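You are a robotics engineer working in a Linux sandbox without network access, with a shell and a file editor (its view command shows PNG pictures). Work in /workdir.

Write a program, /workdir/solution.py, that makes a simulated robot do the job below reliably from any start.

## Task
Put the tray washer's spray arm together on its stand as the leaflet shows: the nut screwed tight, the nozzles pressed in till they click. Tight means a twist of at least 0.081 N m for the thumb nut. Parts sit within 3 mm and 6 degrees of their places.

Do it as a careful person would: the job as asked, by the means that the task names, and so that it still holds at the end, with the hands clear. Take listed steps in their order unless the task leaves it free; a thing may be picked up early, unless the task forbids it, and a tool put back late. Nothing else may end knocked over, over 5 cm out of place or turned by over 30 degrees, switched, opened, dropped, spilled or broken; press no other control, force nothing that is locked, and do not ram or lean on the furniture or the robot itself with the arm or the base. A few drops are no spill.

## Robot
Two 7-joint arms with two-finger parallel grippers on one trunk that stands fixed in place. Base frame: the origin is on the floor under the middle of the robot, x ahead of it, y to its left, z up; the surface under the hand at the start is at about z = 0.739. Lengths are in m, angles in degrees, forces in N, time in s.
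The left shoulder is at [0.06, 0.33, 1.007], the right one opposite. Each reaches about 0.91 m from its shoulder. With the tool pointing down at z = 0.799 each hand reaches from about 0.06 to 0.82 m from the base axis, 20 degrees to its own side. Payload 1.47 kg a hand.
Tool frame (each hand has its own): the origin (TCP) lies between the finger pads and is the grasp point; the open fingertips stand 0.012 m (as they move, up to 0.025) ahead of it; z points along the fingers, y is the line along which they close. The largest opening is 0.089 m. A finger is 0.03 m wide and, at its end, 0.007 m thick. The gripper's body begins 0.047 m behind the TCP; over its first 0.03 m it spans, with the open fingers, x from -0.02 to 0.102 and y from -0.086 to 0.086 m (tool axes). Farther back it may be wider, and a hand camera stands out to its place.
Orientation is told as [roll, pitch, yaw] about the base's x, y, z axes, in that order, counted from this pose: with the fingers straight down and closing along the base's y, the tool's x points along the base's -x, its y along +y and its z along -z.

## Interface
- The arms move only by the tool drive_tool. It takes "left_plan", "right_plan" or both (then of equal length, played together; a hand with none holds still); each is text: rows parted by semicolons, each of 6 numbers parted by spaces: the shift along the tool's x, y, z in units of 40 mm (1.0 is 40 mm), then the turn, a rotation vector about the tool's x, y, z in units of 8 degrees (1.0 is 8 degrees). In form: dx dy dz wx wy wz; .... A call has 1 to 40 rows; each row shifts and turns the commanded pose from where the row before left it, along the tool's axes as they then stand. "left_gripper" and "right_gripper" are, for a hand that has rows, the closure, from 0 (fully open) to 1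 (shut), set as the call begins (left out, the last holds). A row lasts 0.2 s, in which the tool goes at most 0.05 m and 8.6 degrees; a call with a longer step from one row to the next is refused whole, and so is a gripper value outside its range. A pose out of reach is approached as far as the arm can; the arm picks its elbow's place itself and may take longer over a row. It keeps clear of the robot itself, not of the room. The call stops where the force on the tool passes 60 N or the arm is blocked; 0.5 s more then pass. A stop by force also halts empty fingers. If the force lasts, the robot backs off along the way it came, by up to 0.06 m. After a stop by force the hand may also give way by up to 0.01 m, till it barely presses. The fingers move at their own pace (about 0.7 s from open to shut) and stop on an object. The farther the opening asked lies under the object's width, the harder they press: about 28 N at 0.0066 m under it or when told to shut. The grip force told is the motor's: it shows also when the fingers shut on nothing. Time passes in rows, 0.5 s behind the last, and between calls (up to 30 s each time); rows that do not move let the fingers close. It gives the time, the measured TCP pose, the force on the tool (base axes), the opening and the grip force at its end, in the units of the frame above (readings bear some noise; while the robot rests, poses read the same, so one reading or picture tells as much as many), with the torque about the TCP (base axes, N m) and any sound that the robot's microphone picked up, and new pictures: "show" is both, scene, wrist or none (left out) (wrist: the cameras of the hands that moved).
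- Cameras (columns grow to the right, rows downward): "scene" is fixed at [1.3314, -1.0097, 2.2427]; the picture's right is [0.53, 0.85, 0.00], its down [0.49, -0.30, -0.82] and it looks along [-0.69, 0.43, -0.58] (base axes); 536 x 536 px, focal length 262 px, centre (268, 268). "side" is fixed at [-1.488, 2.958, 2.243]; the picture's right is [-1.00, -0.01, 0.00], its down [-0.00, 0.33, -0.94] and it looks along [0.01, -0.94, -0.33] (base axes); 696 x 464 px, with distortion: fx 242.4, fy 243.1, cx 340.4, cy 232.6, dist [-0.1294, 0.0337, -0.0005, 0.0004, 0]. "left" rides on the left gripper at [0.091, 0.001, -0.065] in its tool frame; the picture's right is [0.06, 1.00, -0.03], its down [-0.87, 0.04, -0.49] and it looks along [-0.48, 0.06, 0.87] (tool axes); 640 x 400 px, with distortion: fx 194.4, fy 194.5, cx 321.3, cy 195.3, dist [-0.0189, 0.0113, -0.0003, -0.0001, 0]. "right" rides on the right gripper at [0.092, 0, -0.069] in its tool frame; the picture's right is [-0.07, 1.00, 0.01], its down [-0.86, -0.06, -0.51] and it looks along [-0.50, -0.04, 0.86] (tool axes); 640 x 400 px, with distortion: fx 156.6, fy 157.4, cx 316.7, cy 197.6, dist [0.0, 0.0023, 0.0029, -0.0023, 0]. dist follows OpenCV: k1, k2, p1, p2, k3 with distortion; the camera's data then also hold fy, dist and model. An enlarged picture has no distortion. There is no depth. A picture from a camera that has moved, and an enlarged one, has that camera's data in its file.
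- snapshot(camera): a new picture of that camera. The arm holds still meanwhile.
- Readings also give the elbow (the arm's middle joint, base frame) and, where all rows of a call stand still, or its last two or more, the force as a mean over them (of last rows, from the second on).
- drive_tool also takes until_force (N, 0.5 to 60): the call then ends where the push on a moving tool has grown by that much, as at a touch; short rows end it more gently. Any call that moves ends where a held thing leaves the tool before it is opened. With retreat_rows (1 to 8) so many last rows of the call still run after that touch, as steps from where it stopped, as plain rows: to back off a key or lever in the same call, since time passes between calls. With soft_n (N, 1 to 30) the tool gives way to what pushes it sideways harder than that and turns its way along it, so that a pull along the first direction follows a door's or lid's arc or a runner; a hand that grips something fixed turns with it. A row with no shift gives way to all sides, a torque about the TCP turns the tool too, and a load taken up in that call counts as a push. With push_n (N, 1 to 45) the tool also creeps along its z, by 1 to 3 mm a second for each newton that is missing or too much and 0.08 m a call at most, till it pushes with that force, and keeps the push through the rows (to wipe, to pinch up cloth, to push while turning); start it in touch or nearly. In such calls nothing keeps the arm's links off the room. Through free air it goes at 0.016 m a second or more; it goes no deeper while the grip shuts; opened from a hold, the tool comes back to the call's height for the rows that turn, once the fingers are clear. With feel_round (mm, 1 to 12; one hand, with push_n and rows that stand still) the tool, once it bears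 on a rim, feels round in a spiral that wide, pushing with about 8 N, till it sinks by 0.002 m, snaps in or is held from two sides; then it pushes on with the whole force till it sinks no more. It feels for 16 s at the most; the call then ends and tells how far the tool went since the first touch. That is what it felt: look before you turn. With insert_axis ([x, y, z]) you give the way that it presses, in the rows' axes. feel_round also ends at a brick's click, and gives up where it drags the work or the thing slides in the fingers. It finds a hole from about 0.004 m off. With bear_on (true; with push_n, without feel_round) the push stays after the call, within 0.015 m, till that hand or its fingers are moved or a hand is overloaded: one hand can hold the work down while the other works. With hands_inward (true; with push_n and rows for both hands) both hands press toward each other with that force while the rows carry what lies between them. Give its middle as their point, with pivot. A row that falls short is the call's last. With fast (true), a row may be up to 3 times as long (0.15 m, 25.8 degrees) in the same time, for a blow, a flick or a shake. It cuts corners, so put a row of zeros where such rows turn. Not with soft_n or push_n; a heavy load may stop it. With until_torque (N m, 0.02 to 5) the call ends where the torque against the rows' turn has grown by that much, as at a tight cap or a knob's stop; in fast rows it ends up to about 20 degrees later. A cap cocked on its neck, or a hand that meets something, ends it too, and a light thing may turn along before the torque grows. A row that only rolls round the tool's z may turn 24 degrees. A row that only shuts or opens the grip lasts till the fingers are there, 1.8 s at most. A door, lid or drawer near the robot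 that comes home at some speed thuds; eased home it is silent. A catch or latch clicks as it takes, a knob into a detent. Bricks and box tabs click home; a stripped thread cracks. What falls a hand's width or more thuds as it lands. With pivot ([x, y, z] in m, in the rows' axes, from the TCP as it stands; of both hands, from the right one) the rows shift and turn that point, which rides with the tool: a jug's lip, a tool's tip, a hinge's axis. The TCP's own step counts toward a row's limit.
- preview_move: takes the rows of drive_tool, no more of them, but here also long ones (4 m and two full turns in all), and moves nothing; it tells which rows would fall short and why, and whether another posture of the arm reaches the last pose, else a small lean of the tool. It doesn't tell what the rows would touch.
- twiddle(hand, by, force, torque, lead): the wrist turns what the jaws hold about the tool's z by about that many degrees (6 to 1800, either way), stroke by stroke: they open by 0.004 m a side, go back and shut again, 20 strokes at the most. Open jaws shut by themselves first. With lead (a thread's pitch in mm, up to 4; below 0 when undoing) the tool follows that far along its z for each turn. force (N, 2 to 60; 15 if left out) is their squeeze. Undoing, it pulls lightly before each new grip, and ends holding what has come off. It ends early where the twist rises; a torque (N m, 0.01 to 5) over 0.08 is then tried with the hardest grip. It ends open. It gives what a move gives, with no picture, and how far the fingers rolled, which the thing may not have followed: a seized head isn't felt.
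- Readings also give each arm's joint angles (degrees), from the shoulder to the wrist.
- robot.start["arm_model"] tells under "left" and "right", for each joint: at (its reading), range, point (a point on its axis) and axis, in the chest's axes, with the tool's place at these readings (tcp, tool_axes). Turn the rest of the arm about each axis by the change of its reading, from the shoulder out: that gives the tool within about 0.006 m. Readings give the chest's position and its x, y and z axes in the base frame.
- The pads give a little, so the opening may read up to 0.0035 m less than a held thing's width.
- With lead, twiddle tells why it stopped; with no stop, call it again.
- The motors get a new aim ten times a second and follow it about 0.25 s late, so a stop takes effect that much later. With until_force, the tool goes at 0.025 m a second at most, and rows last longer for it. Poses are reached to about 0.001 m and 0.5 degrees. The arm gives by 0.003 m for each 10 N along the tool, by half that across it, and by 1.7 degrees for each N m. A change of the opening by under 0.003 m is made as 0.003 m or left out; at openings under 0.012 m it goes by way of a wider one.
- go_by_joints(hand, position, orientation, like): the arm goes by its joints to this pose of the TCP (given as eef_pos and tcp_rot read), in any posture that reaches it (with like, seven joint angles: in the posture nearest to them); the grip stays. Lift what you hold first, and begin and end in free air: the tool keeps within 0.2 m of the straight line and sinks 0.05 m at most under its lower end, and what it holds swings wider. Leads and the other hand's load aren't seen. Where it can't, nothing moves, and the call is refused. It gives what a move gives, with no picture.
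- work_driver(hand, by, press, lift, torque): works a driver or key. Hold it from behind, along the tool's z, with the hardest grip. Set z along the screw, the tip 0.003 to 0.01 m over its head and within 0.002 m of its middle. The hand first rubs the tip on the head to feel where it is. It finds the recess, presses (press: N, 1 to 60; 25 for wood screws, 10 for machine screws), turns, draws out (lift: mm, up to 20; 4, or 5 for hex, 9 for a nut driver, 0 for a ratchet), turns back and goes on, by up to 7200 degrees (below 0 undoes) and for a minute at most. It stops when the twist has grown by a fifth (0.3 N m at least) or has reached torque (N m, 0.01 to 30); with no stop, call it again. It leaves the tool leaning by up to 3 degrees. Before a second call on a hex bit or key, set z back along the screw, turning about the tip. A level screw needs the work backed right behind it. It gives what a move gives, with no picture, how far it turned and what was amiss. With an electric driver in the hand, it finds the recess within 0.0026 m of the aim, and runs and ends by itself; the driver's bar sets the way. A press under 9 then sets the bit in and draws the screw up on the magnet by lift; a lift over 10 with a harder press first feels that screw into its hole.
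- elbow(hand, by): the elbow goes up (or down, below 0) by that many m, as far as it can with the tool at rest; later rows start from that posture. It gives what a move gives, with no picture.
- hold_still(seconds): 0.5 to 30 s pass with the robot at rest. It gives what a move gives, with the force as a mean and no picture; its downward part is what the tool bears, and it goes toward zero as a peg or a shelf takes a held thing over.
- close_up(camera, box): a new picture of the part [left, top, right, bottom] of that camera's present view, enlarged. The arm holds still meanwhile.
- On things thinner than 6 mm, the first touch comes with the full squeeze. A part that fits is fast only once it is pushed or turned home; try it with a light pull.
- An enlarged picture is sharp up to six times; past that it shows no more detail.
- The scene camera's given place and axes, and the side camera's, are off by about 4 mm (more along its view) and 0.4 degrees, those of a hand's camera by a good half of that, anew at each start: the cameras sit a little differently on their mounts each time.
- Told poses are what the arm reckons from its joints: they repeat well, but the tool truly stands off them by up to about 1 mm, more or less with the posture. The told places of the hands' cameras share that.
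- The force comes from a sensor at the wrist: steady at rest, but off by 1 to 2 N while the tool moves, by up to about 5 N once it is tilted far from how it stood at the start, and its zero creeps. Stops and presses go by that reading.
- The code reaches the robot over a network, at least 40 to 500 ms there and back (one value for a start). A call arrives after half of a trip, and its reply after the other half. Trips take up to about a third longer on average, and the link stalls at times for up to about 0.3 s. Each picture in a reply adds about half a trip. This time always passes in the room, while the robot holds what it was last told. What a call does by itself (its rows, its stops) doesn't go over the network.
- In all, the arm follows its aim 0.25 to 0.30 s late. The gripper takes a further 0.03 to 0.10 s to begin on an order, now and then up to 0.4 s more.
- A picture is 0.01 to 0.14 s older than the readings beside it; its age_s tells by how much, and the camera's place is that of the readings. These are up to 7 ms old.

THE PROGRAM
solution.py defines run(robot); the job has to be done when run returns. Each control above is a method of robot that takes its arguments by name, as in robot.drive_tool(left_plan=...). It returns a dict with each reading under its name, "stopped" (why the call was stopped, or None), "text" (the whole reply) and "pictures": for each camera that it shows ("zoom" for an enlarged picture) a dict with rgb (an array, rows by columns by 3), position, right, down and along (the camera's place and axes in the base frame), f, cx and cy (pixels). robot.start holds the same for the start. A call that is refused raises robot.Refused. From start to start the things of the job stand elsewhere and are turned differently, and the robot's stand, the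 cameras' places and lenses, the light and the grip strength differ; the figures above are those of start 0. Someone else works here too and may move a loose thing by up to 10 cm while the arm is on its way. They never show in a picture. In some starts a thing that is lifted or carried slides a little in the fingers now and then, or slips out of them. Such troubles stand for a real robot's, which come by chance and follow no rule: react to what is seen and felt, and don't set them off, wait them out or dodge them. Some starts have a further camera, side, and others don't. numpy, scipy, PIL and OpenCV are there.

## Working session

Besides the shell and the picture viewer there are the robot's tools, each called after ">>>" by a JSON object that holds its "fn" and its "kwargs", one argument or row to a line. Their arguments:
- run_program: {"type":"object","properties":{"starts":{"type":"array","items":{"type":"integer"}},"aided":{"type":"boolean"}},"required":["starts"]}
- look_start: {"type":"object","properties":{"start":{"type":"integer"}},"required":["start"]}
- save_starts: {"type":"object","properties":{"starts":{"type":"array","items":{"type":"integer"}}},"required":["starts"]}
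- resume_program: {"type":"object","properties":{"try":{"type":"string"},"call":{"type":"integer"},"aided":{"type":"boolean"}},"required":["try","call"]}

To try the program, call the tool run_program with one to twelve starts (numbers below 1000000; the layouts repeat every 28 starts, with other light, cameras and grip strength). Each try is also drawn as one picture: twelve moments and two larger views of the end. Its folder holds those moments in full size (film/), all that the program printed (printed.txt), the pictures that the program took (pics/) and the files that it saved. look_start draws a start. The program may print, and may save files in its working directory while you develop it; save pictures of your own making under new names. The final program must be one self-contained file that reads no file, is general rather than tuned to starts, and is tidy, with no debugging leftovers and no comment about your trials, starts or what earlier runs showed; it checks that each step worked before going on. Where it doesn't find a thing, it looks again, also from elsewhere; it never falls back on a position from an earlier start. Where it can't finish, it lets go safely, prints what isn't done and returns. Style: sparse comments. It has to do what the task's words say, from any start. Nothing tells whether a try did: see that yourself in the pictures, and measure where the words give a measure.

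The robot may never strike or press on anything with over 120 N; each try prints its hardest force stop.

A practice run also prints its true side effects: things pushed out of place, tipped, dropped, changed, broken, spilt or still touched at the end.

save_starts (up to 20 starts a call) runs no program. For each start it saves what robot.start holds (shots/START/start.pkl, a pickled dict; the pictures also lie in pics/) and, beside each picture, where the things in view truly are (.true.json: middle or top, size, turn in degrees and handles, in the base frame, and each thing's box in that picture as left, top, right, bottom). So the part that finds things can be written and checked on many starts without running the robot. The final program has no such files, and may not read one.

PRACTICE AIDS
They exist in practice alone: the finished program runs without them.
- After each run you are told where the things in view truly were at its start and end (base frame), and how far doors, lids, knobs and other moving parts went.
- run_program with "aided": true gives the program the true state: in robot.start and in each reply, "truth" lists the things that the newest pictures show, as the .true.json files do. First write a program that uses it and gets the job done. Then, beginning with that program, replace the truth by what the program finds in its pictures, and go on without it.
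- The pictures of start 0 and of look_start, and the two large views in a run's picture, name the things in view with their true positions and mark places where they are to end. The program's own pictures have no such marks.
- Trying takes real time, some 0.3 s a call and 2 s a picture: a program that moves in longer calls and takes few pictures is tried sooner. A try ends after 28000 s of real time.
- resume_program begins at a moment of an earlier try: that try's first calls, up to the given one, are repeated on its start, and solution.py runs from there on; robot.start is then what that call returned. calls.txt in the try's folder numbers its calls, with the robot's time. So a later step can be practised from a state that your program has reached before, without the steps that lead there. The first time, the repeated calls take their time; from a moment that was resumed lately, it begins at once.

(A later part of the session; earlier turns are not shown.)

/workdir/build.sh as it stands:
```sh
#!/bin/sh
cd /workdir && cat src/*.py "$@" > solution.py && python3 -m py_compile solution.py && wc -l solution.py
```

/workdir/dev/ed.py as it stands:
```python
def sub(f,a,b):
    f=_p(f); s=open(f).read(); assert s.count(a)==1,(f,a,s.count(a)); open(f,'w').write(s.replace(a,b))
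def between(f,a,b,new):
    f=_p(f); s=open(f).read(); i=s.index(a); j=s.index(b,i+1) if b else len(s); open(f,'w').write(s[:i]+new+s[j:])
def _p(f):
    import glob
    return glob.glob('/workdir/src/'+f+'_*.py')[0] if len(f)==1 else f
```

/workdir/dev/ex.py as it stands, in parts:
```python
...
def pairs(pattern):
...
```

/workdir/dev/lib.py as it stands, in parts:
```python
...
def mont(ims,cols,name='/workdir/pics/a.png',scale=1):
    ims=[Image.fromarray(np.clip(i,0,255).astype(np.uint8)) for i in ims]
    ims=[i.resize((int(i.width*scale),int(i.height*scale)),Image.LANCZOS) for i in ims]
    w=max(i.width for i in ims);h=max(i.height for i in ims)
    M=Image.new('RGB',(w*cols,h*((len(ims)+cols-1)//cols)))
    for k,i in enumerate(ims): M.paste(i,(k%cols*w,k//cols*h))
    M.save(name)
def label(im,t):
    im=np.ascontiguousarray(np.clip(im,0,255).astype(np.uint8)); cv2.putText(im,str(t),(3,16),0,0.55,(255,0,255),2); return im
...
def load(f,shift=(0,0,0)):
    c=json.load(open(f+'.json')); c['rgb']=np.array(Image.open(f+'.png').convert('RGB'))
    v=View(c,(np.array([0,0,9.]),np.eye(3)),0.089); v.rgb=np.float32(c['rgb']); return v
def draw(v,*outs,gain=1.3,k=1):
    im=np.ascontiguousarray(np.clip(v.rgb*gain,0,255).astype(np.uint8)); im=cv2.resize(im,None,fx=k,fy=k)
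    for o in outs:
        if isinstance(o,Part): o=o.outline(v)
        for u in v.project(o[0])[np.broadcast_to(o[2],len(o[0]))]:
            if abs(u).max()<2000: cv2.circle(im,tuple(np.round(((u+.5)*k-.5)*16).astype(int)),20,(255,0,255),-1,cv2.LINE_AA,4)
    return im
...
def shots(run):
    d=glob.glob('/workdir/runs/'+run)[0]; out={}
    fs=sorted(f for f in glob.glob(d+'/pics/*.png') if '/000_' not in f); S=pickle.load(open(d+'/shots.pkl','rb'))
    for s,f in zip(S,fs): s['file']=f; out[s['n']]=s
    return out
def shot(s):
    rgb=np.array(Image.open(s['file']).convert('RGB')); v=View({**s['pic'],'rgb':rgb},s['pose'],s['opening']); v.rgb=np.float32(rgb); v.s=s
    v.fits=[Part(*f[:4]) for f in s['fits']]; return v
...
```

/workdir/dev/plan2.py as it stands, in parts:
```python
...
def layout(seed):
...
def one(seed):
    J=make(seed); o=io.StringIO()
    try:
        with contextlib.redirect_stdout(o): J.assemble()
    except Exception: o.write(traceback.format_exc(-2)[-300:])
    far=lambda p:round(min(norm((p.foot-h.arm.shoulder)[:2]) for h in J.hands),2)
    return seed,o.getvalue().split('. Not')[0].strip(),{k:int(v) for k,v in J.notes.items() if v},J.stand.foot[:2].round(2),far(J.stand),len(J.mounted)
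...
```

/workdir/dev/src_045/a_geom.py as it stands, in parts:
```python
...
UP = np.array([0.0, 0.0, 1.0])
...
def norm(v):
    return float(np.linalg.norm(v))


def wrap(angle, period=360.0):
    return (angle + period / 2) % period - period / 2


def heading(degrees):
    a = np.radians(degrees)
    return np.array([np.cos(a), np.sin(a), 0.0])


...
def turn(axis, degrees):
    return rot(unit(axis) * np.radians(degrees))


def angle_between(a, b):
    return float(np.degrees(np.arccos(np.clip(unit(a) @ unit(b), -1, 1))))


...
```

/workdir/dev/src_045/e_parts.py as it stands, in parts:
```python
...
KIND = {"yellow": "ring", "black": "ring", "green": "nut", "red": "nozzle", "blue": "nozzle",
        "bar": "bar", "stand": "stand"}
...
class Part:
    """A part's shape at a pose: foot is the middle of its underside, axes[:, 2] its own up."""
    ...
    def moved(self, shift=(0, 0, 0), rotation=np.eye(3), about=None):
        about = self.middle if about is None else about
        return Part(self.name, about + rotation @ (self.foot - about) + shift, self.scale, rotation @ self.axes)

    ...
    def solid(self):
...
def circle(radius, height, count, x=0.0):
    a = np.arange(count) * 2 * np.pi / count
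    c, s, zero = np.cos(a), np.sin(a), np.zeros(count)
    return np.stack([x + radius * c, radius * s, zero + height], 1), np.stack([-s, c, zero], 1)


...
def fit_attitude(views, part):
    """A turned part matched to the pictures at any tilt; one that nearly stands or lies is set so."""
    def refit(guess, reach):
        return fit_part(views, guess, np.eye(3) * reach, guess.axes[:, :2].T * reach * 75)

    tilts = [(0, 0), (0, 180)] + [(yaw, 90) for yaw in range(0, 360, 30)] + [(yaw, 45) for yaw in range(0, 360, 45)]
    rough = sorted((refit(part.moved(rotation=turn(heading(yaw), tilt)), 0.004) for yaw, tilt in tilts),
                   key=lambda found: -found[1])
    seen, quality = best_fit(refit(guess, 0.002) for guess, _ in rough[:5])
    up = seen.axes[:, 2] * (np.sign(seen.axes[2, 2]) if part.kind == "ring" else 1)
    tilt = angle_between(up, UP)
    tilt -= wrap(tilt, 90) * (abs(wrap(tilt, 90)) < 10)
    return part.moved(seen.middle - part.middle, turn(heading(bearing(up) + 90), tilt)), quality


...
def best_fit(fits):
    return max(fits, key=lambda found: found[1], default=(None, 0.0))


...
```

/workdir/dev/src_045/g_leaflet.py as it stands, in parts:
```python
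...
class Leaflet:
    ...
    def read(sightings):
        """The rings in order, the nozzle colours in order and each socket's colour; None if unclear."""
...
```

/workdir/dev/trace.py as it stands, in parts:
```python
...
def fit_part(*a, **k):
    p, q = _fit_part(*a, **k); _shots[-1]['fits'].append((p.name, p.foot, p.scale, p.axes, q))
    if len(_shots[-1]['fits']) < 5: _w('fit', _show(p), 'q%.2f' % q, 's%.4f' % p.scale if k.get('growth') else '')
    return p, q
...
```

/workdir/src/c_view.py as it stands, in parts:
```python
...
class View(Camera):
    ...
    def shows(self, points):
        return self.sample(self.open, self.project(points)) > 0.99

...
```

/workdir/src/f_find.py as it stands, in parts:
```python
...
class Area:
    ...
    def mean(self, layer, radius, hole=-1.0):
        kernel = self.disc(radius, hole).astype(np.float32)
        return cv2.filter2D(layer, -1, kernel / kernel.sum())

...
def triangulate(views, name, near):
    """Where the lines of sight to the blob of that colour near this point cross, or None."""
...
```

View /workdir/pics/a.png

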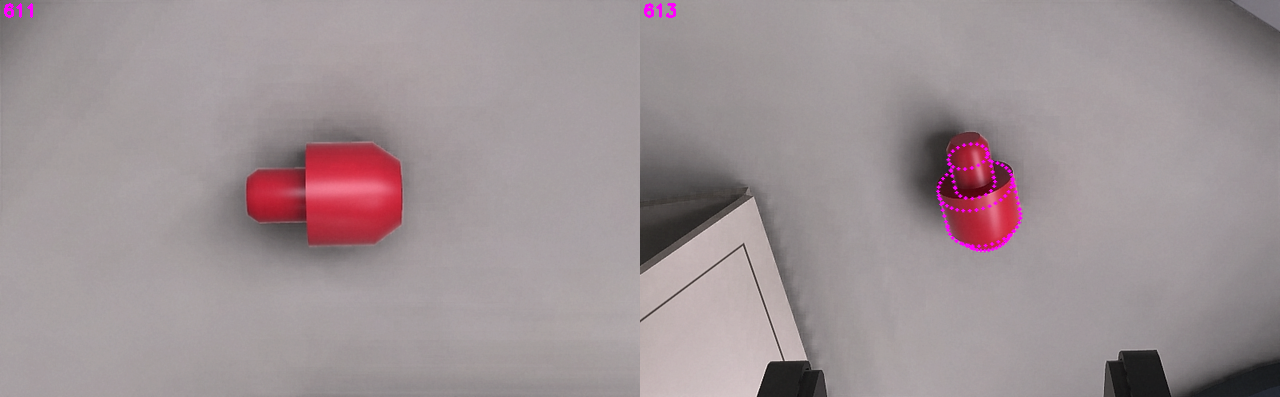

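```bash
cd /workdir && cat > /tmp/t.py <<'E'
exec(open('/workdir/dev/lib.py').read())
S=shots('050_start73'); vs=[shot(S[611]),shot(S[613])]
t=[t for t in S[613]['truth']['red nozzle'] if abs(t['centre'][0]-.6)<.02][0]; print(t)
s=vs[1].fits[0].scale
m=triangulate(vs,'red',np.array([.6,.18,.7529])); print((m-t['centre'])*1e3)
part=Part('red',m-UP*.013*s,s)
for yaw in (0,180):
    g=part.moved(rotation=turn(heading(yaw),90))
    for reach in(.004,.002):
        p,q=fit_part(vs,g,np.eye(3)*reach,g.axes[:,:2].T*reach*75); print(yaw,reach,g.axes[:,2],p.axes[:,2],(p.middle-t['centre'])*1e3,q)
        if yaw==180 and reach==.004 : keep=p
    print([v.shows(g.middle) for v in vs], [v.open.mean() for v in vs])
p,q=fit_attitude(vs,part); print(p.axes[:,2],q)
mont([draw(v,p) for v in vs],2)
E
python3 /tmp/t.py
```

```text
{'name': 'red nozzle', 'centre': [0.594, -0.084, 0.819], 'size': [0.018, 0.018, 0.026], 'yaw': 107.0, 'tilt': 2, 'foot_top_z': [0.805, 0.832]}
[  7.2854 262.806  -66.0359]
0 0.004 [ 0. -1.  0.] [-0.0087 -0.9796 -0.2006] [  6.4225 261.023  -70.5548] 0.27164244651794434
0 0.002 [ 0. -1.  0.] [-0.0003 -1.     -0.0096] [  7.0559 264.4956 -66.5515] 0.4803883731365204
[np.True_, np.True_] [np.float32(1.0), np.float32(0.9682423)]
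180 0.004 [0. 1. 0.] [-0.0131  0.8925 -0.451 ] [  6.856  266.1883 -66.8421] 0.21715661883354187
180 0.002 [0. 1. 0.] [0.0458 0.9859 0.1608] [  6.6435 260.5867 -67.8472] 0.25159066915512085
[np.True_, np.True_] [np.float32(1.0), np.float32(0.9682423)]
[ 0.0816 -0.4011  0.9124] 0.3378286361694336
```

```bash
cd /workdir && python3 - <<'E'
exec(open('dev/ed.py').read())
sub('e','''    rough = sorted((refit(part.moved(rotation=turn(heading(yaw), tilt)), 0.004) for yaw, tilt in tilts),
                   key=lambda found: -found[1])
    seen, quality = best_fit(refit(guess, 0.002) for guess, _ in rough[:5])
''','''    rough = sorted((refit(part.moved(rotation=turn(heading(yaw), tilt)), reach)
                    for yaw, tilt in tilts for reach in (0.002, 0.004)), key=lambda found: -found[1])
    seen, quality = best_fit(rough[:1] + [refit(guess, 0.002) for guess, _ in rough[:8]])
''')
E
cat > dev/ex2.py <<'E'
__name__='x'
exec(open('/workdir/dev/ex.py').read())
good=[];n=0
for run,name,g,ss,ts in pairs(sys.argv[1]):
    vs=[shot(s) for s in ss]; s=vs[1].fits[0].scale; m=triangulate(vs,name,g); n+=1
    if m is None: print(run,ss[1]['n'],name,'no blob'); continue
    t0=time.time(); P=Part(name,m,s); p,q=fit_attitude(vs,P.moved(-UP*P.height/2))
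    e=norm(p.middle-ts[1]['centre'])*1e3; dt=abs(wrap(angle_between(p.axes[:,2],UP)-ts[1]['tilt'],180 if KIND[name]=='ring' else 360))
    if e>3.5 or dt>10: print(run,ss[1]['n'],name,'q%.2f e%.1f dt%.0f'%(q,e,dt),'tri',((m-ts[1]['centre'])*1e3).round())
    else: good.append(q)
print(n,len(good),np.percentile(good,[0,5,25,50]).round(2),time.time()-t0)
E
timeout 560 python3 dev/ex2.py '050*'
```

```text
(no output)
```

```bash
cd /workdir; sleep 420; cat /tmp/plan2.txt; ps aux | grep plan2 | head
```

```text
ok 191 of 200 {'Nudge': 95, 'Drag': 61, 'turn': 9, 'put': 0, 'retry': 6, 'nohelp': 3, 'stretch': 20}
69 Stopped: no hand can take the bar {'retry': 7} [0.65 0.02] 0.66 1
100 Traceback (most recent call last):
  File "/workdir/src/i_bench.py", line 103, in survey
    hand.calibrate()
    ~~~~~~~~~~~~~~^^
  File "/workdir/src/h_hand.py", line 128, in calibrate
    view.open[:] = 1
    ^^^^^^^^^
AttributeError: 'types.SimpleNamespace' object has no attribute 'open' {} [ 0.63 -0.06] 0.63 1
127 Traceback (most recent call last):
  File "/workdir/src/i_bench.py", line 103, in survey
    hand.calibrate()
    ~~~~~~~~~~~~~~^^
  File "/workdir/src/h_hand.py", line 128, in calibrate
    view.open[:] = 1
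    ^^^^^^^^^
AttributeError: 'types.SimpleNamespace' object has no attribute 'open' {'lean': 12} [0.67 0.03] 0.68 3
171 Traceback (most recent call last):
  File "/workdir/src/i_bench.py", line 103, in survey
    hand.calibrate()
    ~~~~~~~~~~~~~~^^
  File "/workdir/src/h_hand.py", line 128, in calibrate
    view.open[:] = 1
    ^^^^^^^^^
AttributeError: 'types.SimpleNamespace' object has no attribute 'open' {} [0.69 0.07] 0.68 2
180 Stopped: no hand can take the bar {'lean': 10, 'Nudge': 1, 'retry': 7} [ 0.72 -0.04] 0.72 1
182 Stopped: no hand can take the green nut {'lean': 20, 'retry': 7} [ 0.73 -0.06] 0.72 3
188 Stopped: no hand can take the black ring {'lean': 12, 'retry': 7} [ 0.72 -0.02] 0.73 2
219 Stopped: no hand can take the bar {'retry': 7} [0.58 0.02] 0.61 1
248 Stopped: no hand can take the bar {'retry': 7} [0.63 0.01] 0.66 1
agent    11266  0.0  0.0   4320  2676 ?        S    17:35   0:00 grep plan2
```

```bash
cd /workdir; cat > dev/pl.py <<'E'
__name__='x'
exec(open('/workdir/dev/plan2.py').read())
ims=[]
for seed in map(int,sys.argv[1:]):
    st,lf,cl,loose,s=layout(seed); im=np.full((330,480,3),255,np.uint8); px=lambda p:(int(240-p[1]*400),int(330-(p[0]-.3)*400))
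    for y in(-.33,.33):
        for r in(.715,.85): cv2.circle(im,px((.06,y)),int(r*400),(200,200,200),1)
    for p in lf.solid(.011): cv2.circle(im,px(p),1,(150,150,255-int((p[2]-.739)*800)),-1)
    for p in cl: cv2.circle(im,px(p),3,(200,150,100),-1)
    cv2.circle(im,px(st.foot),int(.085*s*400),(60,60,90),1)
    for p in loose:
        c=dict(red=(255,0,0),blue=(0,0,255),green=(0,160,0),yellow=(220,200,0),black=(0,0,0),bar=(120,120,120))[p.name]
        for b in p.solid(): cv2.circle(im,px(b),int(b[3]*400),c,-1)
    ims.append(label(im,seed))
mont(ims,3)
E
python3 dev/pl.py 69 100 127 171 180 182 188 219 248; (nohup python3 -u dev/ex2.py '050*' > /tmp/ex2.txt 2>&1 &)
```

```text
(no output)
```

View /workdir/pics/a.png

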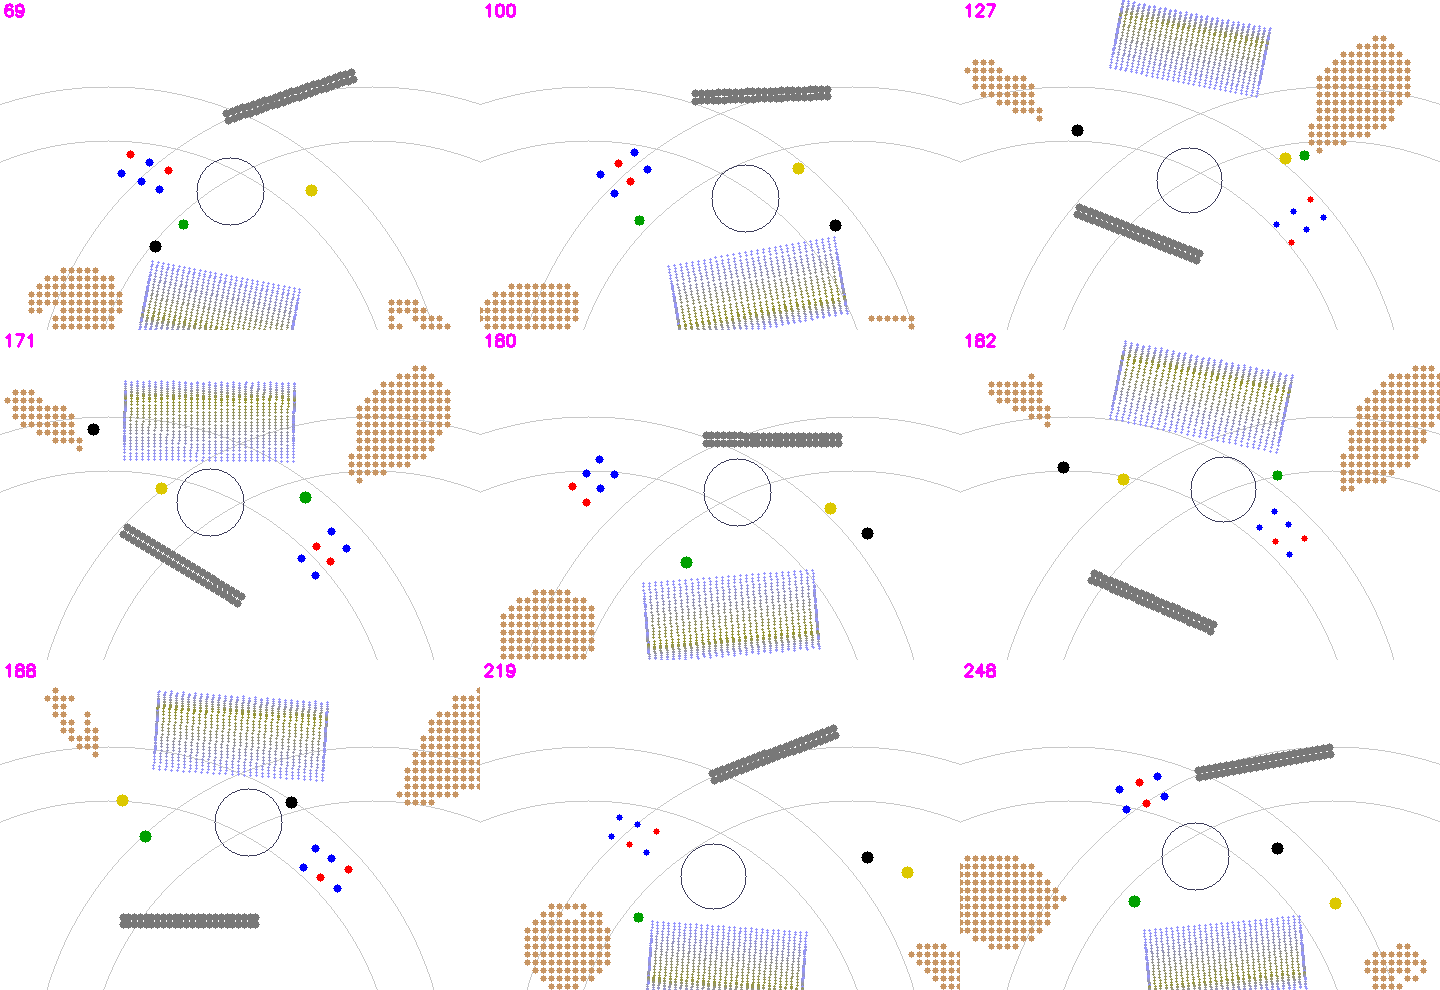

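```bash
cd /workdir && ./build.sh dev/trace.py && cat dev/trace.py && cat > /tmp/t.py <<'E'
__name__='x'
exec(open('/workdir/dev/plan2.py').read())
for i,k in enumerate(sorted(L)):
    r=one(i); print(k,r[1][:20],r[2])
E
python3 /tmp/t.py; cat /tmp/ex2.txt
```

```text
2184 solution.py


# dev trace
import time as _time, traceback as _tb, pickle as _pk
_log = open('log.txt', 'w'); _depth = [0]; _J = []; _truth = {}; _n = [0]; _shots = []
_NM = {'yellow': 'yellow bearing ring', 'black': 'black bearing ring', 'green': 'thumb nut', 'red': 'red nozzle', 'blue': 'blue nozzle', 'bar': 'spray arm', 'stand': 'spindle stand'}
def _f(v, k=1000, d=1): return '[' + ' '.join('%g' % round(float(x) * k, d) for x in v) + ']'
def _show(o):
    if isinstance(o, Part):
        s = f'<{o.name} {_f(o.middle)} y{bearing(o.axes[:,0]):.1f} t{angle_between(o.axes[:,2],UP):.1f}'
        ts = _truth.get(_NM[o.name])
        if ts:
            t = min(ts, key=lambda t: norm(o.middle - t['centre']))
            if norm(o.middle - t['centre']) < .012: s += f" err{_f(o.middle - t['centre'])} tt{t.get('tilt')}"
        return s + '>'
    if isinstance(o, Hand): return o.name
    if isinstance(o, Drag): return f'drag {o.hand.name} {o.way} {o.length} {np.array(o.grasp)} -> {_show(o.bar_at(1)) if o.bar else 0}'
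    if isinstance(o, Nudge): return f'{o.hand.name} {o.along} {o.degrees} {o.leans} -> {_show(o.bar_at(1)) if o.bar else 0}'
    if isinstance(o, tuple) and len(o) == 2 and isinstance(o[1], np.ndarray) and o[1].shape == (3, 3):
        y = tool_yaw(o); return f'({_f(o[0])} y{y:.0f} l{np.degrees(np.arctan2(o[1][:,2]@heading(y),-o[1][2,2])):.0f})'
    if isinstance(o, (list, tuple)): return '(' + ', '.join(map(_show, o[:7])) + ')' if len(o) < 3 or isinstance(o[0],(str,list,Hand)) else f'({len(o)})'
    if isinstance(o, (float, np.floating)): return '%.3g' % o
    if isinstance(o, np.ndarray): return _f(o, 1, 4) if o.size < 5 and o.ndim == 1 else '.'
    if isinstance(o, (str, int, bool, np.integer, np.bool_)) or o is None: return str(o)
    return '.'
def _w(*a): print(' ' * _depth[0] + ' '.join(map(str, a)), file=_log, flush=True)
_states = {}
def _plain(o):
    if isinstance(o, (Part, Leaflet)): return (type(o).__name__, dict(vars(o)))
    return [_plain(x) for x in o] if isinstance(o, list) else o
def _state():
    J = _J[0]
    _states[_n[0]] = dict({k: _plain(getattr(J, k)) for k in 'stand leaflet clutter berth loose mounted vacated mistaken table scale'.split()},
        state={k: v for k, v in J.rig.state.items() if k not in ('pictures', 'truth')}, held=[_plain(h.held) for h in J.hands], mounts=[vars(h.mount) for h in J.hands])
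def _wrap(owner, name, short=False):
    fn = owner[name] if isinstance(owner, dict) else getattr(owner, name, None)
    if fn is None: return
    def g(*a, **k):
        args = ' '.join(_show(x) for x in a[1:])
        if not short: _w('>', name, args)
        _depth[0] += 1; t0 = _time.process_time()
        try: r = fn(*a, **k)
        except Exception as e:
            _depth[0] -= 1
            if not getattr(e, 'told', 0): _w('!!', name, repr(e)); e.told = 1; print('#%d'%_n[0], e); _state()
            raise
        _depth[0] -= 1; dt = _time.process_time() - t0
        if r is not None or short: _w('=', name, _show(r), '(cpu %.0f)' % dt if dt > 3 else '')
        return r
    if isinstance(owner, dict): owner[name] = g
    else: setattr(owner, name, g)
_call = Rig.call
def _traced(self, control, **k):
    _n[0] += 1
    try: r = _call(self, control, **k)
    except Trouble as e: _w('REFUSED', e, {a: np.round(v, 3).tolist() for a, v in k.items() if isinstance(v, list)}, self.state[k.get('hand', 'left') + '_joint angles']); raise
    if r.get('pictures'):
        _truth.clear()
        for t in r.get('truth') or []: _truth.setdefault(t['name'], []).append(t)
    h = k.get('hand') or k.get('camera') or ('left' if 'left_plan' in k else 'right'); S = self.state
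    opt = ' '.join(f'{a.replace(h+"_","")}={_show(v)}' for a, v in k.items() if a not in ('hand', 'camera', 'position', 'orientation', 'like', 'box') and 'plan' not in a)
    extra = ' | '.join(l.replace(' (right hand)','').replace(' (left hand)','')[:130] for l in r['text'].split('\n') if not l.startswith(('left_', 'right_', 'chest', 'time_s', 'head', 'truth', 'left joints', 'right joints')) and not r.get('pictures'))
    if r.get('pictures'): _w(f'#{_n[0]} {control} {h[0]}')
    else: _w(f"#{_n[0]} t{S['time_s']:.0f} {control[:5]} {h[0]} {opt} p{_f(S[h+'_eef_pos'])} r{_f(S[h+'_tcp_rot'],1,0)} F{_f(S[h+'_contact_force'],1)} w{S[h+'_width']*1e3:.1f} T{S[h+'_ft_torque'][2]}", extra)
    return r
Rig.call = _traced
_view = Hand.view
def _keep(self, picture):
    v = _view(self, picture)
    _shots.append(dict(n=_n[0], hand=self.name, pose=v.pose, opening=v.opening, truth=dict(_truth), table=_J[0].table, scale=_J[0].scale,
                       pic={**{a: b for a, b in picture.items() if a != 'rgb'}, 'position': v.origin, 'right': v.axes[0], 'down': v.axes[1], 'along': v.axes[2]}, fits=[]))
    return v
Hand.view = _keep
_fit_part = fit_part
def fit_part(*a, **k):
    p, q = _fit_part(*a, **k); _shots[-1]['fits'].append((p.name, p.foot, p.scale, p.axes, q))
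    if len(_shots[-1]['fits']) < 5: _w('fit', _show(p), 'q%.2f' % q, 's%.4f' % p.scale if k.get('growth') else '')
    return p, q
_init = Bench.__init__
def _init2(self, robot): _init(self, robot); _J.append(self)
Bench.__init__ = _init2
_skip = {'over', 'note_loose', 'screened', 'awkwardness', 'look_closely', 'in_holder', 'lying', 'grasp_strain', 'table_places', 'travel', 'plan_touch', 'other', 'obstacles', 'unblocked', 'lying_at', 'yaws', 'bar', 'entry', 'spindle_seat', 'park', 'bring', 'best_pose', 'choose_setting', 'choose_grasp', 'assemble', 'socket_seat', 'on_stand', 'misgiving', 'in_sight', 'steps', 'persist', 'note_stand', 'note_bar', 'centred', 'sight_stand', 'let_go', 'sight', 'bar_seats'}
for _c in (Bench, Fetcher, Job):
    for _m, _v in list(vars(_c).items()):
        if callable(_v) and not _m.startswith('_') and _m not in _skip: _wrap(_c, _m)
_run = run
def run(robot):
    try: _run(robot)
    except Exception: _w(_tb.format_exc(-3,False)[-700:]); print('EXC', _tb.format_exc().strip().split('\n')[-1])
    _w('mount', [_f(h.mount_error * [1e3, 1e3, 1e3, 1], 1, 2) for h in _J[0].hands])
    _pk.dump(_states, open('states.pkl', 'wb')); _pk.dump(_shots, open('shots.pkl', 'wb'))
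0 The spray arm is ass {'lean': 40}
1 The spray arm is ass {'lean': 30}
3 The spray arm is ass {'lean': 20, 'stretch': 3}
4 The spray arm is ass {'lean': 10, 'Nudge': 1}
6 The spray arm is ass {'lean': 12, 'Nudge': 1, 'Drag': 1}
7 The spray arm is ass {'lean': 12, 'Drag': 1}
8 The spray arm is ass {'lean': 10, 'Nudge': 1}
10 The spray arm is ass {'lean': 12, 'Nudge': 1, 'stretch': 1}
11 The spray arm is ass {}
12 The spray arm is ass {'lean': 10, 'Nudge': 1}
14 The spray arm is ass {'lean': 20, 'Nudge': 1}
16 The spray arm is ass {'lean': 20}
17 The spray arm is ass {'lean': 10, 'Nudge': 2}
18 The spray arm is ass {'lean': 10, 'Nudge': 1}
19 The spray arm is ass {'lean': 10, 'Nudge': 1, 'Drag': 1}
21 The spray arm is ass {'lean': 10, 'Drag': 1}
22 The spray arm is ass {'lean': 10, 'Nudge': 1, 'turn': 1, 'stretch': 1}
24 The spray arm is ass {'lean': 10, 'Drag': 1}
25 The spray arm is ass {}
27 The spray arm is ass {'lean': 10, 'turn': 1}
050_start60 95 yellow no blob
050_start60 112 yellow no blob
050_start60 130 yellow no blob
050_start60 147 yellow no blob
050_start60 164 yellow q0.39 e56.4 dt30 tri [-41.  37. -10.]
050_start60 182 yellow q0.46 e8.0 dt27 tri [1. 0. 0.]
050_start60 203 yellow q0.46 e9.4 dt90 tri [-1.  2. -0.]
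050_start60 664 blue q0.24 e35.2 dt80 tri [-1. -9. 32.]
050_start60 704 blue q0.32 e9.5 dt24 tri [-0.  2.  4.]
050_start60 850 red no blob
050_start60 867 red q0.27 e14.4 dt0 tri [  2.  -4. -10.]
050_start60 930 red q0.30 e21.3 dt0 tri [-4. -2. 18.]
050_start60 952 red q0.41 e5.6 dt0 tri [-2.  2.  1.]
050_start60 1046 red q0.25 e36.1 dt31 tri [-9. 36. 13.]
050_start77 133 black q0.37 e8.9 dt90 tri [ 5. -4.  9.]
050_start77 377 blue no blob
050_start77 381 blue no blob
050_start77 423 blue no blob
050_start77 529 blue no blob
050_start77 551 blue no blob
050_start77 573 blue q0.25 e32.2 dt110 tri [10. 10. 35.]
050_start77 691 red no blob
050_start77 709 red no blob
050_start77 727 red no blob
050_start77 745 red no blob
050_start77 763 red q0.44 e5.1 dt180 tri [-1.  0. -7.]
050_start77 781 red no blob
050_start77 799 red q0.22 e11.1 dt143 tri [-1. -6. 17.]
050_start77 819 red no blob
050_start77 838 red no blob
050_start77 856 red q0.33 e4.5 dt168 tri [-2. -5. -4.]
050_start77 933 red q0.41 e4.5 dt0 tri [-2. -0. -3.]
050_start77 972 red q0.43 e3.9 dt0 tri [-1. -1. -4.]
050_start77 1032 red q0.44 e8.4 dt90 tri [ 0. -3. -9.]
```

```bash
cd /workdir && python3 - <<'E'
import glob,pickle
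for d in sorted(glob.glob('runs/050*')):
    print(d,len([f for f in glob.glob(d+'/pics/*.png') if '/000_' not in f]),len(pickle.load(open(d+'/shots.pkl','rb'))))
E
tail -3 /tmp/ex2.txt; df -h /workdir | tail -1
```

```text
runs/050_start60 205 205
runs/050_start73 213 213
runs/050_start74 166 166
runs/050_start75 33 33
runs/050_start77 243 243
runs/050_start78 234 234
runs/050_start80 154 154
runs/050_start81 155 155
runs/050_start83 18 18
runs/050_start96 185 185
050_start77 1032 red q0.44 e8.4 dt90 tri [ 0. -3. -9.]
050_start77 1050 red q0.37 e8.4 dt0 tri [-1. -1. -8.]
050_start77 1072 red q0.41 e1.4 dt180 tri [ 1. -1. -1.]
/dev/vda        252G  5.2G   76G   7% /
```

>>> {"fn": "run_program", "kwargs": {
  "starts": [75,83,62,63,77,80],
  "aided": true
}}

```text
start 75: the program ran to its end; ended at 824 s after 617 calls; force stops 0; side effects: none; picture: runs/051_start75/film.png
truly, at the start (base frame, m): spindle stand middle [0.65, 0.046, 0.79], turned 103.0 degrees; yellow bearing ring middle [0.695, -0.165, 0.748], turned 104.0 degrees; black bearing ring middle [0.717, -0.239, 0.748], turned 74.0 degrees; spray arm middle [0.84, -0.056, 0.752], turned 86.0 degrees; red nozzle middle [0.682, 0.338, 0.762], turned 70.0 degrees; blue nozzle middle [0.788, 0.307, 0.762], turned 64.0 degrees; blue nozzle middle [0.716, 0.304, 0.762], turned -74.0 degrees; blue nozzle middle [0.751, 0.27, 0.762], turned 35.0 degrees; blue nozzle middle [0.753, 0.341, 0.762], turned 155.0 degrees; red nozzle middle [0.719, 0.375, 0.762], turned -122.0 degrees; thumb nut middle [0.581, 0.196, 0.75], turned 100.0 degrees; citric acid box middle [0.429, -0.456, 0.813], turned 0.0 degrees; descaling basin middle [0.452, 0.522, 0.785], turned 35.0 degrees; leaflet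 middle [0.406, -0.013, 0.882], turned 93.0 degrees; nozzle holder middle [0.735, 0.322, 0.751], turned 135.0 degrees
truly, at the end (base frame, m): spindle stand middle [0.65, 0.045, 0.79], turned 103.0 degrees; yellow bearing ring middle [0.649, 0.045, 0.79], turned 119.0 degrees; black bearing ring middle [0.65, 0.045, 0.819], turned 106.0 degrees; spray arm middle [0.649, 0.045, 0.804], turned 68.0 degrees; red nozzle middle [0.597, -0.085, 0.817], turned 80.0 degrees; blue nozzle middle [0.684, 0.132, 0.816], turned -18.0 degrees; blue nozzle middle [0.666, 0.089, 0.816], turned -145.0 degrees; blue nozzle middle [0.632, 0.002, 0.817], turned -30.0 degrees; blue nozzle middle [0.614, -0.041, 0.816], turned 105.0 degrees; red nozzle middle [0.701, 0.175, 0.816], turned -54.0 degrees; thumb nut middle [0.65, 0.045, 0.832], turned -13.0 degrees; citric acid box middle [0.429, -0.456, 0.813], turned 0.0 degrees; descaling basin middle [0.452, 0.522, 0.785], turned 35.0 degrees
The spray arm is assembled.

start 83: the program ran to its end; ended at 643 s after 431 calls; force stops 0; side effects: none; picture: runs/051_start83/film.png
truly, at the start (base frame, m): spindle stand middle [0.687, -0.005, 0.797], turned -83.0 degrees; black bearing ring middle [0.792, 0.299, 0.753], turned -119.0 degrees; yellow bearing ring middle [0.731, 0.197, 0.753], turned -126.0 degrees; spray arm middle [0.614, 0.309, 0.758], turned -94.0 degrees; red nozzle middle [0.643, -0.2, 0.768], turned 174.0 degrees; blue nozzle middle [0.552, -0.131, 0.768], turned 171.0 degrees; blue nozzle middle [0.622, -0.154, 0.768], turned -26.0 degrees; blue nozzle middle [0.601, -0.108, 0.768], turned 88.0 degrees; blue nozzle middle [0.573, -0.176, 0.768], turned 64.0 degrees; red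 nozzle middle [0.594, -0.222, 0.768], turned 170.0 degrees; thumb nut middle [0.76, -0.182, 0.756], turned -109.0 degrees; nozzle holder middle [0.597, -0.165, 0.757], turned -66.0 degrees
truly, at the end (base frame, m): spindle stand middle [0.687, -0.005, 0.797], turned -83.0 degrees; black bearing ring middle [0.687, -0.006, 0.796], turned -132.0 degrees; yellow bearing ring middle [0.687, -0.006, 0.826], turned -72.0 degrees; spray arm middle [0.687, -0.006, 0.812], turned 112.0 degrees; red nozzle middle [0.741, -0.14, 0.825], turned 122.0 degrees; blue nozzle middle [0.669, 0.038, 0.825], turned -80.0 degrees; blue nozzle middle [0.723, -0.095, 0.824], turned -63.0 degrees; blue nozzle middle [0.651, 0.083, 0.824], turned 63.0 degrees; blue nozzle middle [0.705, -0.051, 0.824], turned 59.0 degrees; red nozzle middle [0.633, 0.127, 0.825], turned 117.0 degrees; thumb nut middle [0.687, -0.005, 0.84], turned 79.0 degrees
The spray arm is assembled.

start 62: the program ran to its end; ended at 613 s after 474 calls; force stops 0; side effects: none; picture: runs/051_start62/film.png
truly, at the start (base frame, m): spindle stand middle [0.572, -0.069, 0.792], turned 88.0 degrees; yellow bearing ring middle [0.679, -0.168, 0.748], turned -134.0 degrees; spray arm middle [0.874, -0.127, 0.753], turned 103.0 degrees; red nozzle middle [0.609, 0.128, 0.763], turned 88.0 degrees; blue nozzle middle [0.665, 0.177, 0.763], turned 137.0 degrees; blue nozzle middle [0.662, 0.076, 0.763], turned 37.0 degrees; blue nozzle middle [0.607, 0.078, 0.763], turned 133.0 degrees; blue nozzle middle [0.663, 0.126, 0.763], turned -50.0 degrees; red nozzle middle [0.611, 0.179, 0.763], turned -137.0 degrees; thumb nut middle [0.503, 0.204, 0.75], turned 99.0 degrees; leaflet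 middle [0.387, -0.069, 0.872], turned 100.0 degrees; descaling basin middle [0.369, 0.421, 0.784], turned 131.0 degrees
truly, at the end (base frame, m): spindle stand middle [0.573, -0.069, 0.792], turned 88.0 degrees; yellow bearing ring middle [0.573, -0.069, 0.792], turned -118.0 degrees; black bearing ring middle [0.573, -0.069, 0.822], turned 120.0 degrees; spray arm middle [0.572, -0.069, 0.807], turned 112.0 degrees; red nozzle middle [0.627, -0.205, 0.82], turned 110.0 degrees; blue nozzle middle [0.537, 0.021, 0.82], turned 82.0 degrees; blue nozzle middle [0.591, -0.114, 0.82], turned 61.0 degrees; blue nozzle middle [0.608, -0.159, 0.82], turned -174.0 degrees; blue nozzle middle [0.555, -0.024, 0.82], turned -30.0 degrees; red nozzle middle [0.518, 0.066, 0.82], turned 169.0 degrees; thumb nut middle [0.573, -0.069, 0.836], turned 144.0 degrees; descaling basin middle [0.369, 0.421, 0.784], turned 131.0 degrees; citric acid box middle [0.314, -0.521, 0.768], turned 80.0 degrees
The spray arm is assembled.

start 63: the program ran to its end; ended at 515 s after 418 calls; force stops 0; side effects: none; picture: runs/051_start63/film.png
truly, at the start (base frame, m): spindle stand middle [0.588, -0.028, 0.783], turned 127.0 degrees; yellow bearing ring middle [0.677, -0.267, 0.739], turned 55.0 degrees; black bearing ring middle [0.604, -0.312, 0.739], turned 82.0 degrees; spray arm middle [0.855, -0.169, 0.744], turned 57.0 degrees; red nozzle middle [0.688, 0.173, 0.754], turned 16.0 degrees; blue nozzle middle [0.658, 0.242, 0.754], turned -135.0 degrees; blue nozzle middle [0.679, 0.288, 0.754], turned -26.0 degrees; blue nozzle middle [0.638, 0.196, 0.754], turned -141.0 degrees; blue nozzle middle [0.708, 0.22, 0.754], turned -120.0 degrees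; red nozzle middle [0.729, 0.266, 0.754], turned -62.0 degrees; thumb nut middle [0.55, 0.23, 0.741], turned 102.0 degrees; leaflet middle [0.337, 0.002, 0.863], turned 89.0 degrees; descaling basin middle [0.31, 0.479, 0.778], turned 121.0 degrees
truly, at the end (base frame, m): spindle stand middle [0.588, -0.027, 0.783], turned 126.0 degrees; yellow bearing ring middle [0.588, -0.027, 0.783], turned 87.0 degrees; black bearing ring middle [0.589, -0.028, 0.813], turned 113.0 degrees; spray arm middle [0.589, -0.027, 0.798], turned 102.0 degrees; red nozzle middle [0.619, -0.17, 0.811], turned 27.0 degrees; blue nozzle middle [0.599, -0.075, 0.811], turned -93.0 degrees; blue nozzle middle [0.579, 0.02, 0.811], turned -63.0 degrees; blue nozzle middle [0.568, 0.067, 0.811], turned 153.0 degrees; blue nozzle middle [0.609, -0.122, 0.811], turned -92.0 degrees; red nozzle middle [0.558, 0.115, 0.811], turned -125.0 degrees; thumb nut middle [0.588, -0.027, 0.827], turned 122.0 degrees; citric acid box middle [0.363, -0.439, 0.759], turned 79.0 degrees; descaling basin middle [0.31, 0.479, 0.778], turned 121.0 degrees
The spray arm is assembled.

start 77: the program ran to its end; ended at 647 s after 465 calls; force stops 0; side effects: none; picture: runs/051_start77/film.png
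truly, at the start (base frame, m): spindle stand middle [0.573, 0.099, 0.78], turned 88.0 degrees; yellow bearing ring middle [0.687, -0.319, 0.737], turned 80.0 degrees; black bearing ring middle [0.537, -0.227, 0.737], turned 81.0 degrees; spray arm middle [0.856, -0.081, 0.742], turned 66.0 degrees; red nozzle middle [0.715, 0.303, 0.752], turned -19.0 degrees; blue nozzle middle [0.786, 0.292, 0.752], turned -4.0 degrees; blue nozzle middle [0.688, 0.343, 0.752], turned -90.0 degrees; blue nozzle middle [0.731, 0.373, 0.752], turned 112.0 degrees; blue nozzle middle [0.758, 0.333, 0.752], turned -16.0 degrees; red nozzle middle [0.743, 0.263, 0.752], turned -158.0 degrees; thumb nut middle [0.558, 0.238, 0.74], turned 101.0 degrees; leaflet middle [0.344, 0.005, 0.861], turned 98.0 degrees; descaling basin middle [0.326, 0.544, 0.779], turned 61.0 degrees
truly, at the end (base frame, m): spindle stand middle [0.573, 0.099, 0.78], turned 88.0 degrees; yellow bearing ring middle [0.573, 0.099, 0.78], turned 124.0 degrees; black bearing ring middle [0.573, 0.099, 0.809], turned 107.0 degrees; spray arm middle [0.574, 0.098, 0.794], turned 55.0 degrees; red nozzle middle [0.494, -0.017, 0.807], turned -83.0 degrees; blue nozzle middle [0.627, 0.175, 0.807], turned 5.0 degrees; blue nozzle middle [0.547, 0.06, 0.807], turned -152.0 degrees; blue nozzle middle [0.6, 0.137, 0.807], turned 43.0 degrees; blue nozzle middle [0.52, 0.022, 0.807], turned -79.0 degrees; red nozzle middle [0.653, 0.214, 0.807], turned -178.0 degrees; thumb nut middle [0.573, 0.099, 0.822], turned 1.0 degrees; descaling basin middle [0.326, 0.544, 0.779], turned 61.0 degrees; citric acid box middle [0.347, -0.394, 0.756], turned 106.0 degrees
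The spray arm is assembled.

start 80: the program ran to its end; ended at 572 s after 432 calls; force stops 0; side effects: none; picture: runs/051_start80/film.png
truly, at the start (base frame, m): spindle stand middle [0.569, -0.088, 0.789], turned 111.0 degrees; yellow bearing ring middle [0.587, -0.326, 0.747], turned 114.0 degrees; black bearing ring middle [0.635, -0.304, 0.747], turned 118.0 degrees; spray arm middle [0.852, -0.125, 0.751], turned 63.0 degrees; red nozzle middle [0.66, 0.227, 0.761], turned -35.0 degrees; blue nozzle middle [0.68, 0.119, 0.761], turned 110.0 degrees; blue nozzle middle [0.645, 0.181, 0.761], turned -132.0 degrees; blue nozzle middle [0.709, 0.211, 0.761], turned 133.0 degrees; blue nozzle middle [0.695, 0.165, 0.761], turned -42.0 degrees; red nozzle middle [0.63, 0.134, 0.761], turned -34.0 degrees; thumb nut middle [0.522, 0.171, 0.749], turned 68.0 degrees; leaflet middle [0.358, -0.023, 0.87], turned 87.0 degrees; descaling basin middle [0.358, 0.414, 0.786], turned 62.0 degrees
truly, at the end (base frame, m): spindle stand middle [0.569, -0.088, 0.789], turned 111.0 degrees; yellow bearing ring middle [0.569, -0.088, 0.789], turned 144.0 degrees; black bearing ring middle [0.568, -0.089, 0.818], turned 147.0 degrees; spray arm middle [0.568, -0.088, 0.804], turned 60.0 degrees; red nozzle middle [0.499, -0.21, 0.816], turned -80.0 degrees; blue nozzle middle [0.614, -0.008, 0.816], turned 19.0 degrees; blue nozzle middle [0.545, -0.129, 0.816], turned -144.0 degrees; blue nozzle middle [0.522, -0.169, 0.816], turned 30.0 degrees; blue nozzle middle [0.591, -0.048, 0.816], turned 120.0 degrees; red nozzle middle [0.638, 0.033, 0.816], turned -19.0 degrees; thumb nut middle [0.569, -0.088, 0.831], turned -90.0 degrees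; citric acid box middle [0.353, -0.448, 0.766], turned 64.0 degrees; descaling basin middle [0.358, 0.414, 0.786], turned 62.0 degrees
#261 the blue nozzle missed its socket
The spray arm is assembled.
```

```bash
cd /workdir; for r in 75 62 63 77 80; do echo == $r; grep -E "draw_in|= look_round|take <bar|= confirm <bar" runs/051_start$r/log.txt | cut -c1-170; done; n=$(grep -n "draw_in drag" runs/051_start63/log.txt | head -1 | cut -d: -f1); sed -n "$n,+22p" runs/051_start63/log.txt | grep '#' | cut -c1-150; tail -22 /tmp/ex2.txt
```

```text
== 75
  > draw_in right -140 30 (-35, -15, -10) -> <bar [769.9 -30.5 751.7] y55.5 t0.0>
   = confirm <bar [840.1 -53.8 751.7] y85.7 t0.0 err[0.1 2.2 -0.3] tt0> 
  > take <bar [740.1 -67.8 751.7] y57.0 t0.0> right ([739.9 -68.2 772.6] y57 l12)
  > draw_in drag right 180 0.06 [-95 180   0] -> <bar [732.5 -79.7 751.7] y57.1 t0.0>
   = confirm <bar [766 -29.1 751.7] y57.1 t0.0 err[1 0.9 -0.3] tt0> 
  > take <bar [680 -159.1 751.7] y57.0 t0.0> right ([680 -159.1 770] y-123 l0)
  > take <bar [732.6 -79.1 751.7] y57.7 t0.0 err[0.6 -0.1 -0.3] tt0> right ([732.4 -79.4 772.2] y-122 l-10)
   = confirm <bar [731.7 -79.6 751.7] y57.6 t0.0 err[-0.3 -0.6 -0.3] tt0> 
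== 62
  > draw_in left 140 22 (-45, -30, -25) -> <bar [821.7 -149.3 752.6] y125.5 t0.0>
   = confirm <bar [874 -127.3 752.6] y103.2 t0.0 err[0 -0.3 -0.4] tt0> 
  > draw_in drag left 120 0.15 [140   0 -30] -> <bar [757.5 -288.6 752.6] y124.5 t0.0>
   = confirm <bar [822.4 -153.1 752.6] y124.4 t0.0 err[0.4 -1.1 -0.4] tt0> 
  > take <bar [702.4 -209.1 752.6] y126.0 t0.0> right ([702.4 -209.1 770.5] y126 l0)
  > take <bar [757.6 -287.5 752.6] y124.9 t0.0 err[0.6 -0.5 -0.4] tt0> right ([757.6 -287.5 770.5] y125 l0)
   = confirm <bar [756.7 -287.1 752.6] y124.9 t0.0 err[-0.3 -0.1 -0.4] tt0> 
== 63
  > draw_in drag right 150 0.1 [-140  180  -15] -> <bar [767.9 -215.4 743.2] y57.0 t0.0>
   = confirm <bar [855.3 -168.3 743.2] y56.4 t0.0 err[0.3 0.7 -0.8] tt0> 
  > take <bar [713.3 -294.3 743.2] y54.0 t0.0> right ([713.3 -294.3 761.1] y-126 l0)
  > take <bar [766.9 -212.9 743.2] y56.0 t0.0 err[0.9 1.1 -0.8] tt0> right ([766.7 -213.1 763.3] y-124 l-10)
   = confirm <bar [766.2 -213.8 743.2] y55.9 t0.0 err[0.2 0.2 -0.8] tt0> 
== 77
  > draw_in drag right 150 0.15 [-95 180 -30] -> <bar [732.6 -168.2 742.6] y66.0 t0.0>
   = confirm <bar [856.4 -81.3 742.6] y66.1 t0.0 err[0.4 -0.3 0.6] tt0> 
  > take <bar [734.4 -171.3 742.6] y67.5 t0.0 err[0.4 -0.3 0.6] tt0> right ([734.4 -171.3 760.9] y-112 l0)
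   = confirm <bar [734.5 -170.3 742.6] y66.7 t0.0 err[0.5 0.7 0.6] tt0> 
== 80
  > draw_in drag right 150 0.1 [-140  180  -15] -> <bar [767.1 -176.5 752.4] y63.0 t0.0>
   = confirm <bar [852 -122.8 752.4] y63.5 t0.0 err[0 2.2 1.4] tt0> 
  > take <bar [746 -222.8 752.4] y63.0 t0.0> right ([746 -222.8 770.7] y-117 l0)
  > take <bar [768 -178.9 752.4] y63.4 t0.0 err[-0 1.1 1.4] tt0> right ([767.9 -179.2 773] y-117 l-10)
   = confirm <bar [768.1 -179.1 752.4] y63.5 t0.0 err[0.1 0.9 1.4] tt0> 
   #59 t77 drive r gripper=0.448 p[590.2 -28.7 894] r[-0 -0 165] F[-0.2 0.1 -0.2] w49.1 T0.02 
   #60 t80 go_by r  p[778.4 -290.7 819] r[-0 15 -123] F[0 0 -0.1] w49.1 T0.01 
    #61 snapshot r
   #62 t81 drive r  p[776.2 -287.8 789.4] r[-0 15 -124] F[0 0.1 -0.1] w49.1 T0.0 
   #63 t83 drive r until_force=6 p[776.1 -288.8 764.2] r[-0 15 -124] F[0.1 -0.1 0.1] w49.1 T0.01 
   #64 t84 drive r gripper=1 p[775.8 -288.4 764] r[0 15 -123] F[-0.2 -0.2 0] w34.8 T0.0 
   #65 t89 drive r until_force=12 p[686.2 -332.7 765.6] r[-0 15 -124] F[0 0 -0.3] w34.8 T0.02 
   #66 t90 drive r gripper=0.448 p[686.2 -333.1 765.3] r[-0 15 -124] F[0.1 -0.1 -0.2] w48.8 T0.02 
   #67 t91 drive r  p[685.6 -333.2 820.4] r[-0 15 -124] F[0 -0.1 -0.2] w48.8 T0.02 
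    #68 snapshot r
   #69 t92 drive r gripper=0.448 p[685.6 -333.1 820.2] r[-0 15 -124] F[0 0 -0.3] w48.8 T0.01 
050_start77 377 blue no blob
050_start77 381 blue no blob
050_start77 423 blue no blob
050_start77 529 blue no blob
050_start77 551 blue no blob
050_start77 573 blue q0.25 e32.2 dt110 tri [10. 10. 35.]
050_start77 691 red no blob
050_start77 709 red no blob
050_start77 727 red no blob
050_start77 745 red no blob
050_start77 763 red q0.44 e5.1 dt180 tri [-1.  0. -7.]
050_start77 781 red no blob
050_start77 799 red q0.22 e11.1 dt143 tri [-1. -6. 17.]
050_start77 819 red no blob
050_start77 838 red no blob
050_start77 856 red q0.33 e4.5 dt168 tri [-2. -5. -4.]
050_start77 933 red q0.41 e4.5 dt0 tri [-2. -0. -3.]
050_start77 972 red q0.43 e3.9 dt0 tri [-1. -1. -4.]
050_start77 1032 red q0.44 e8.4 dt90 tri [ 0. -3. -9.]
050_start77 1050 red q0.37 e8.4 dt0 tri [-1. -1. -8.]
050_start77 1072 red q0.41 e1.4 dt180 tri [ 1. -1. -1.]
106 70 [0.37 0.4  0.48 0.52] 2.71197509765625
```

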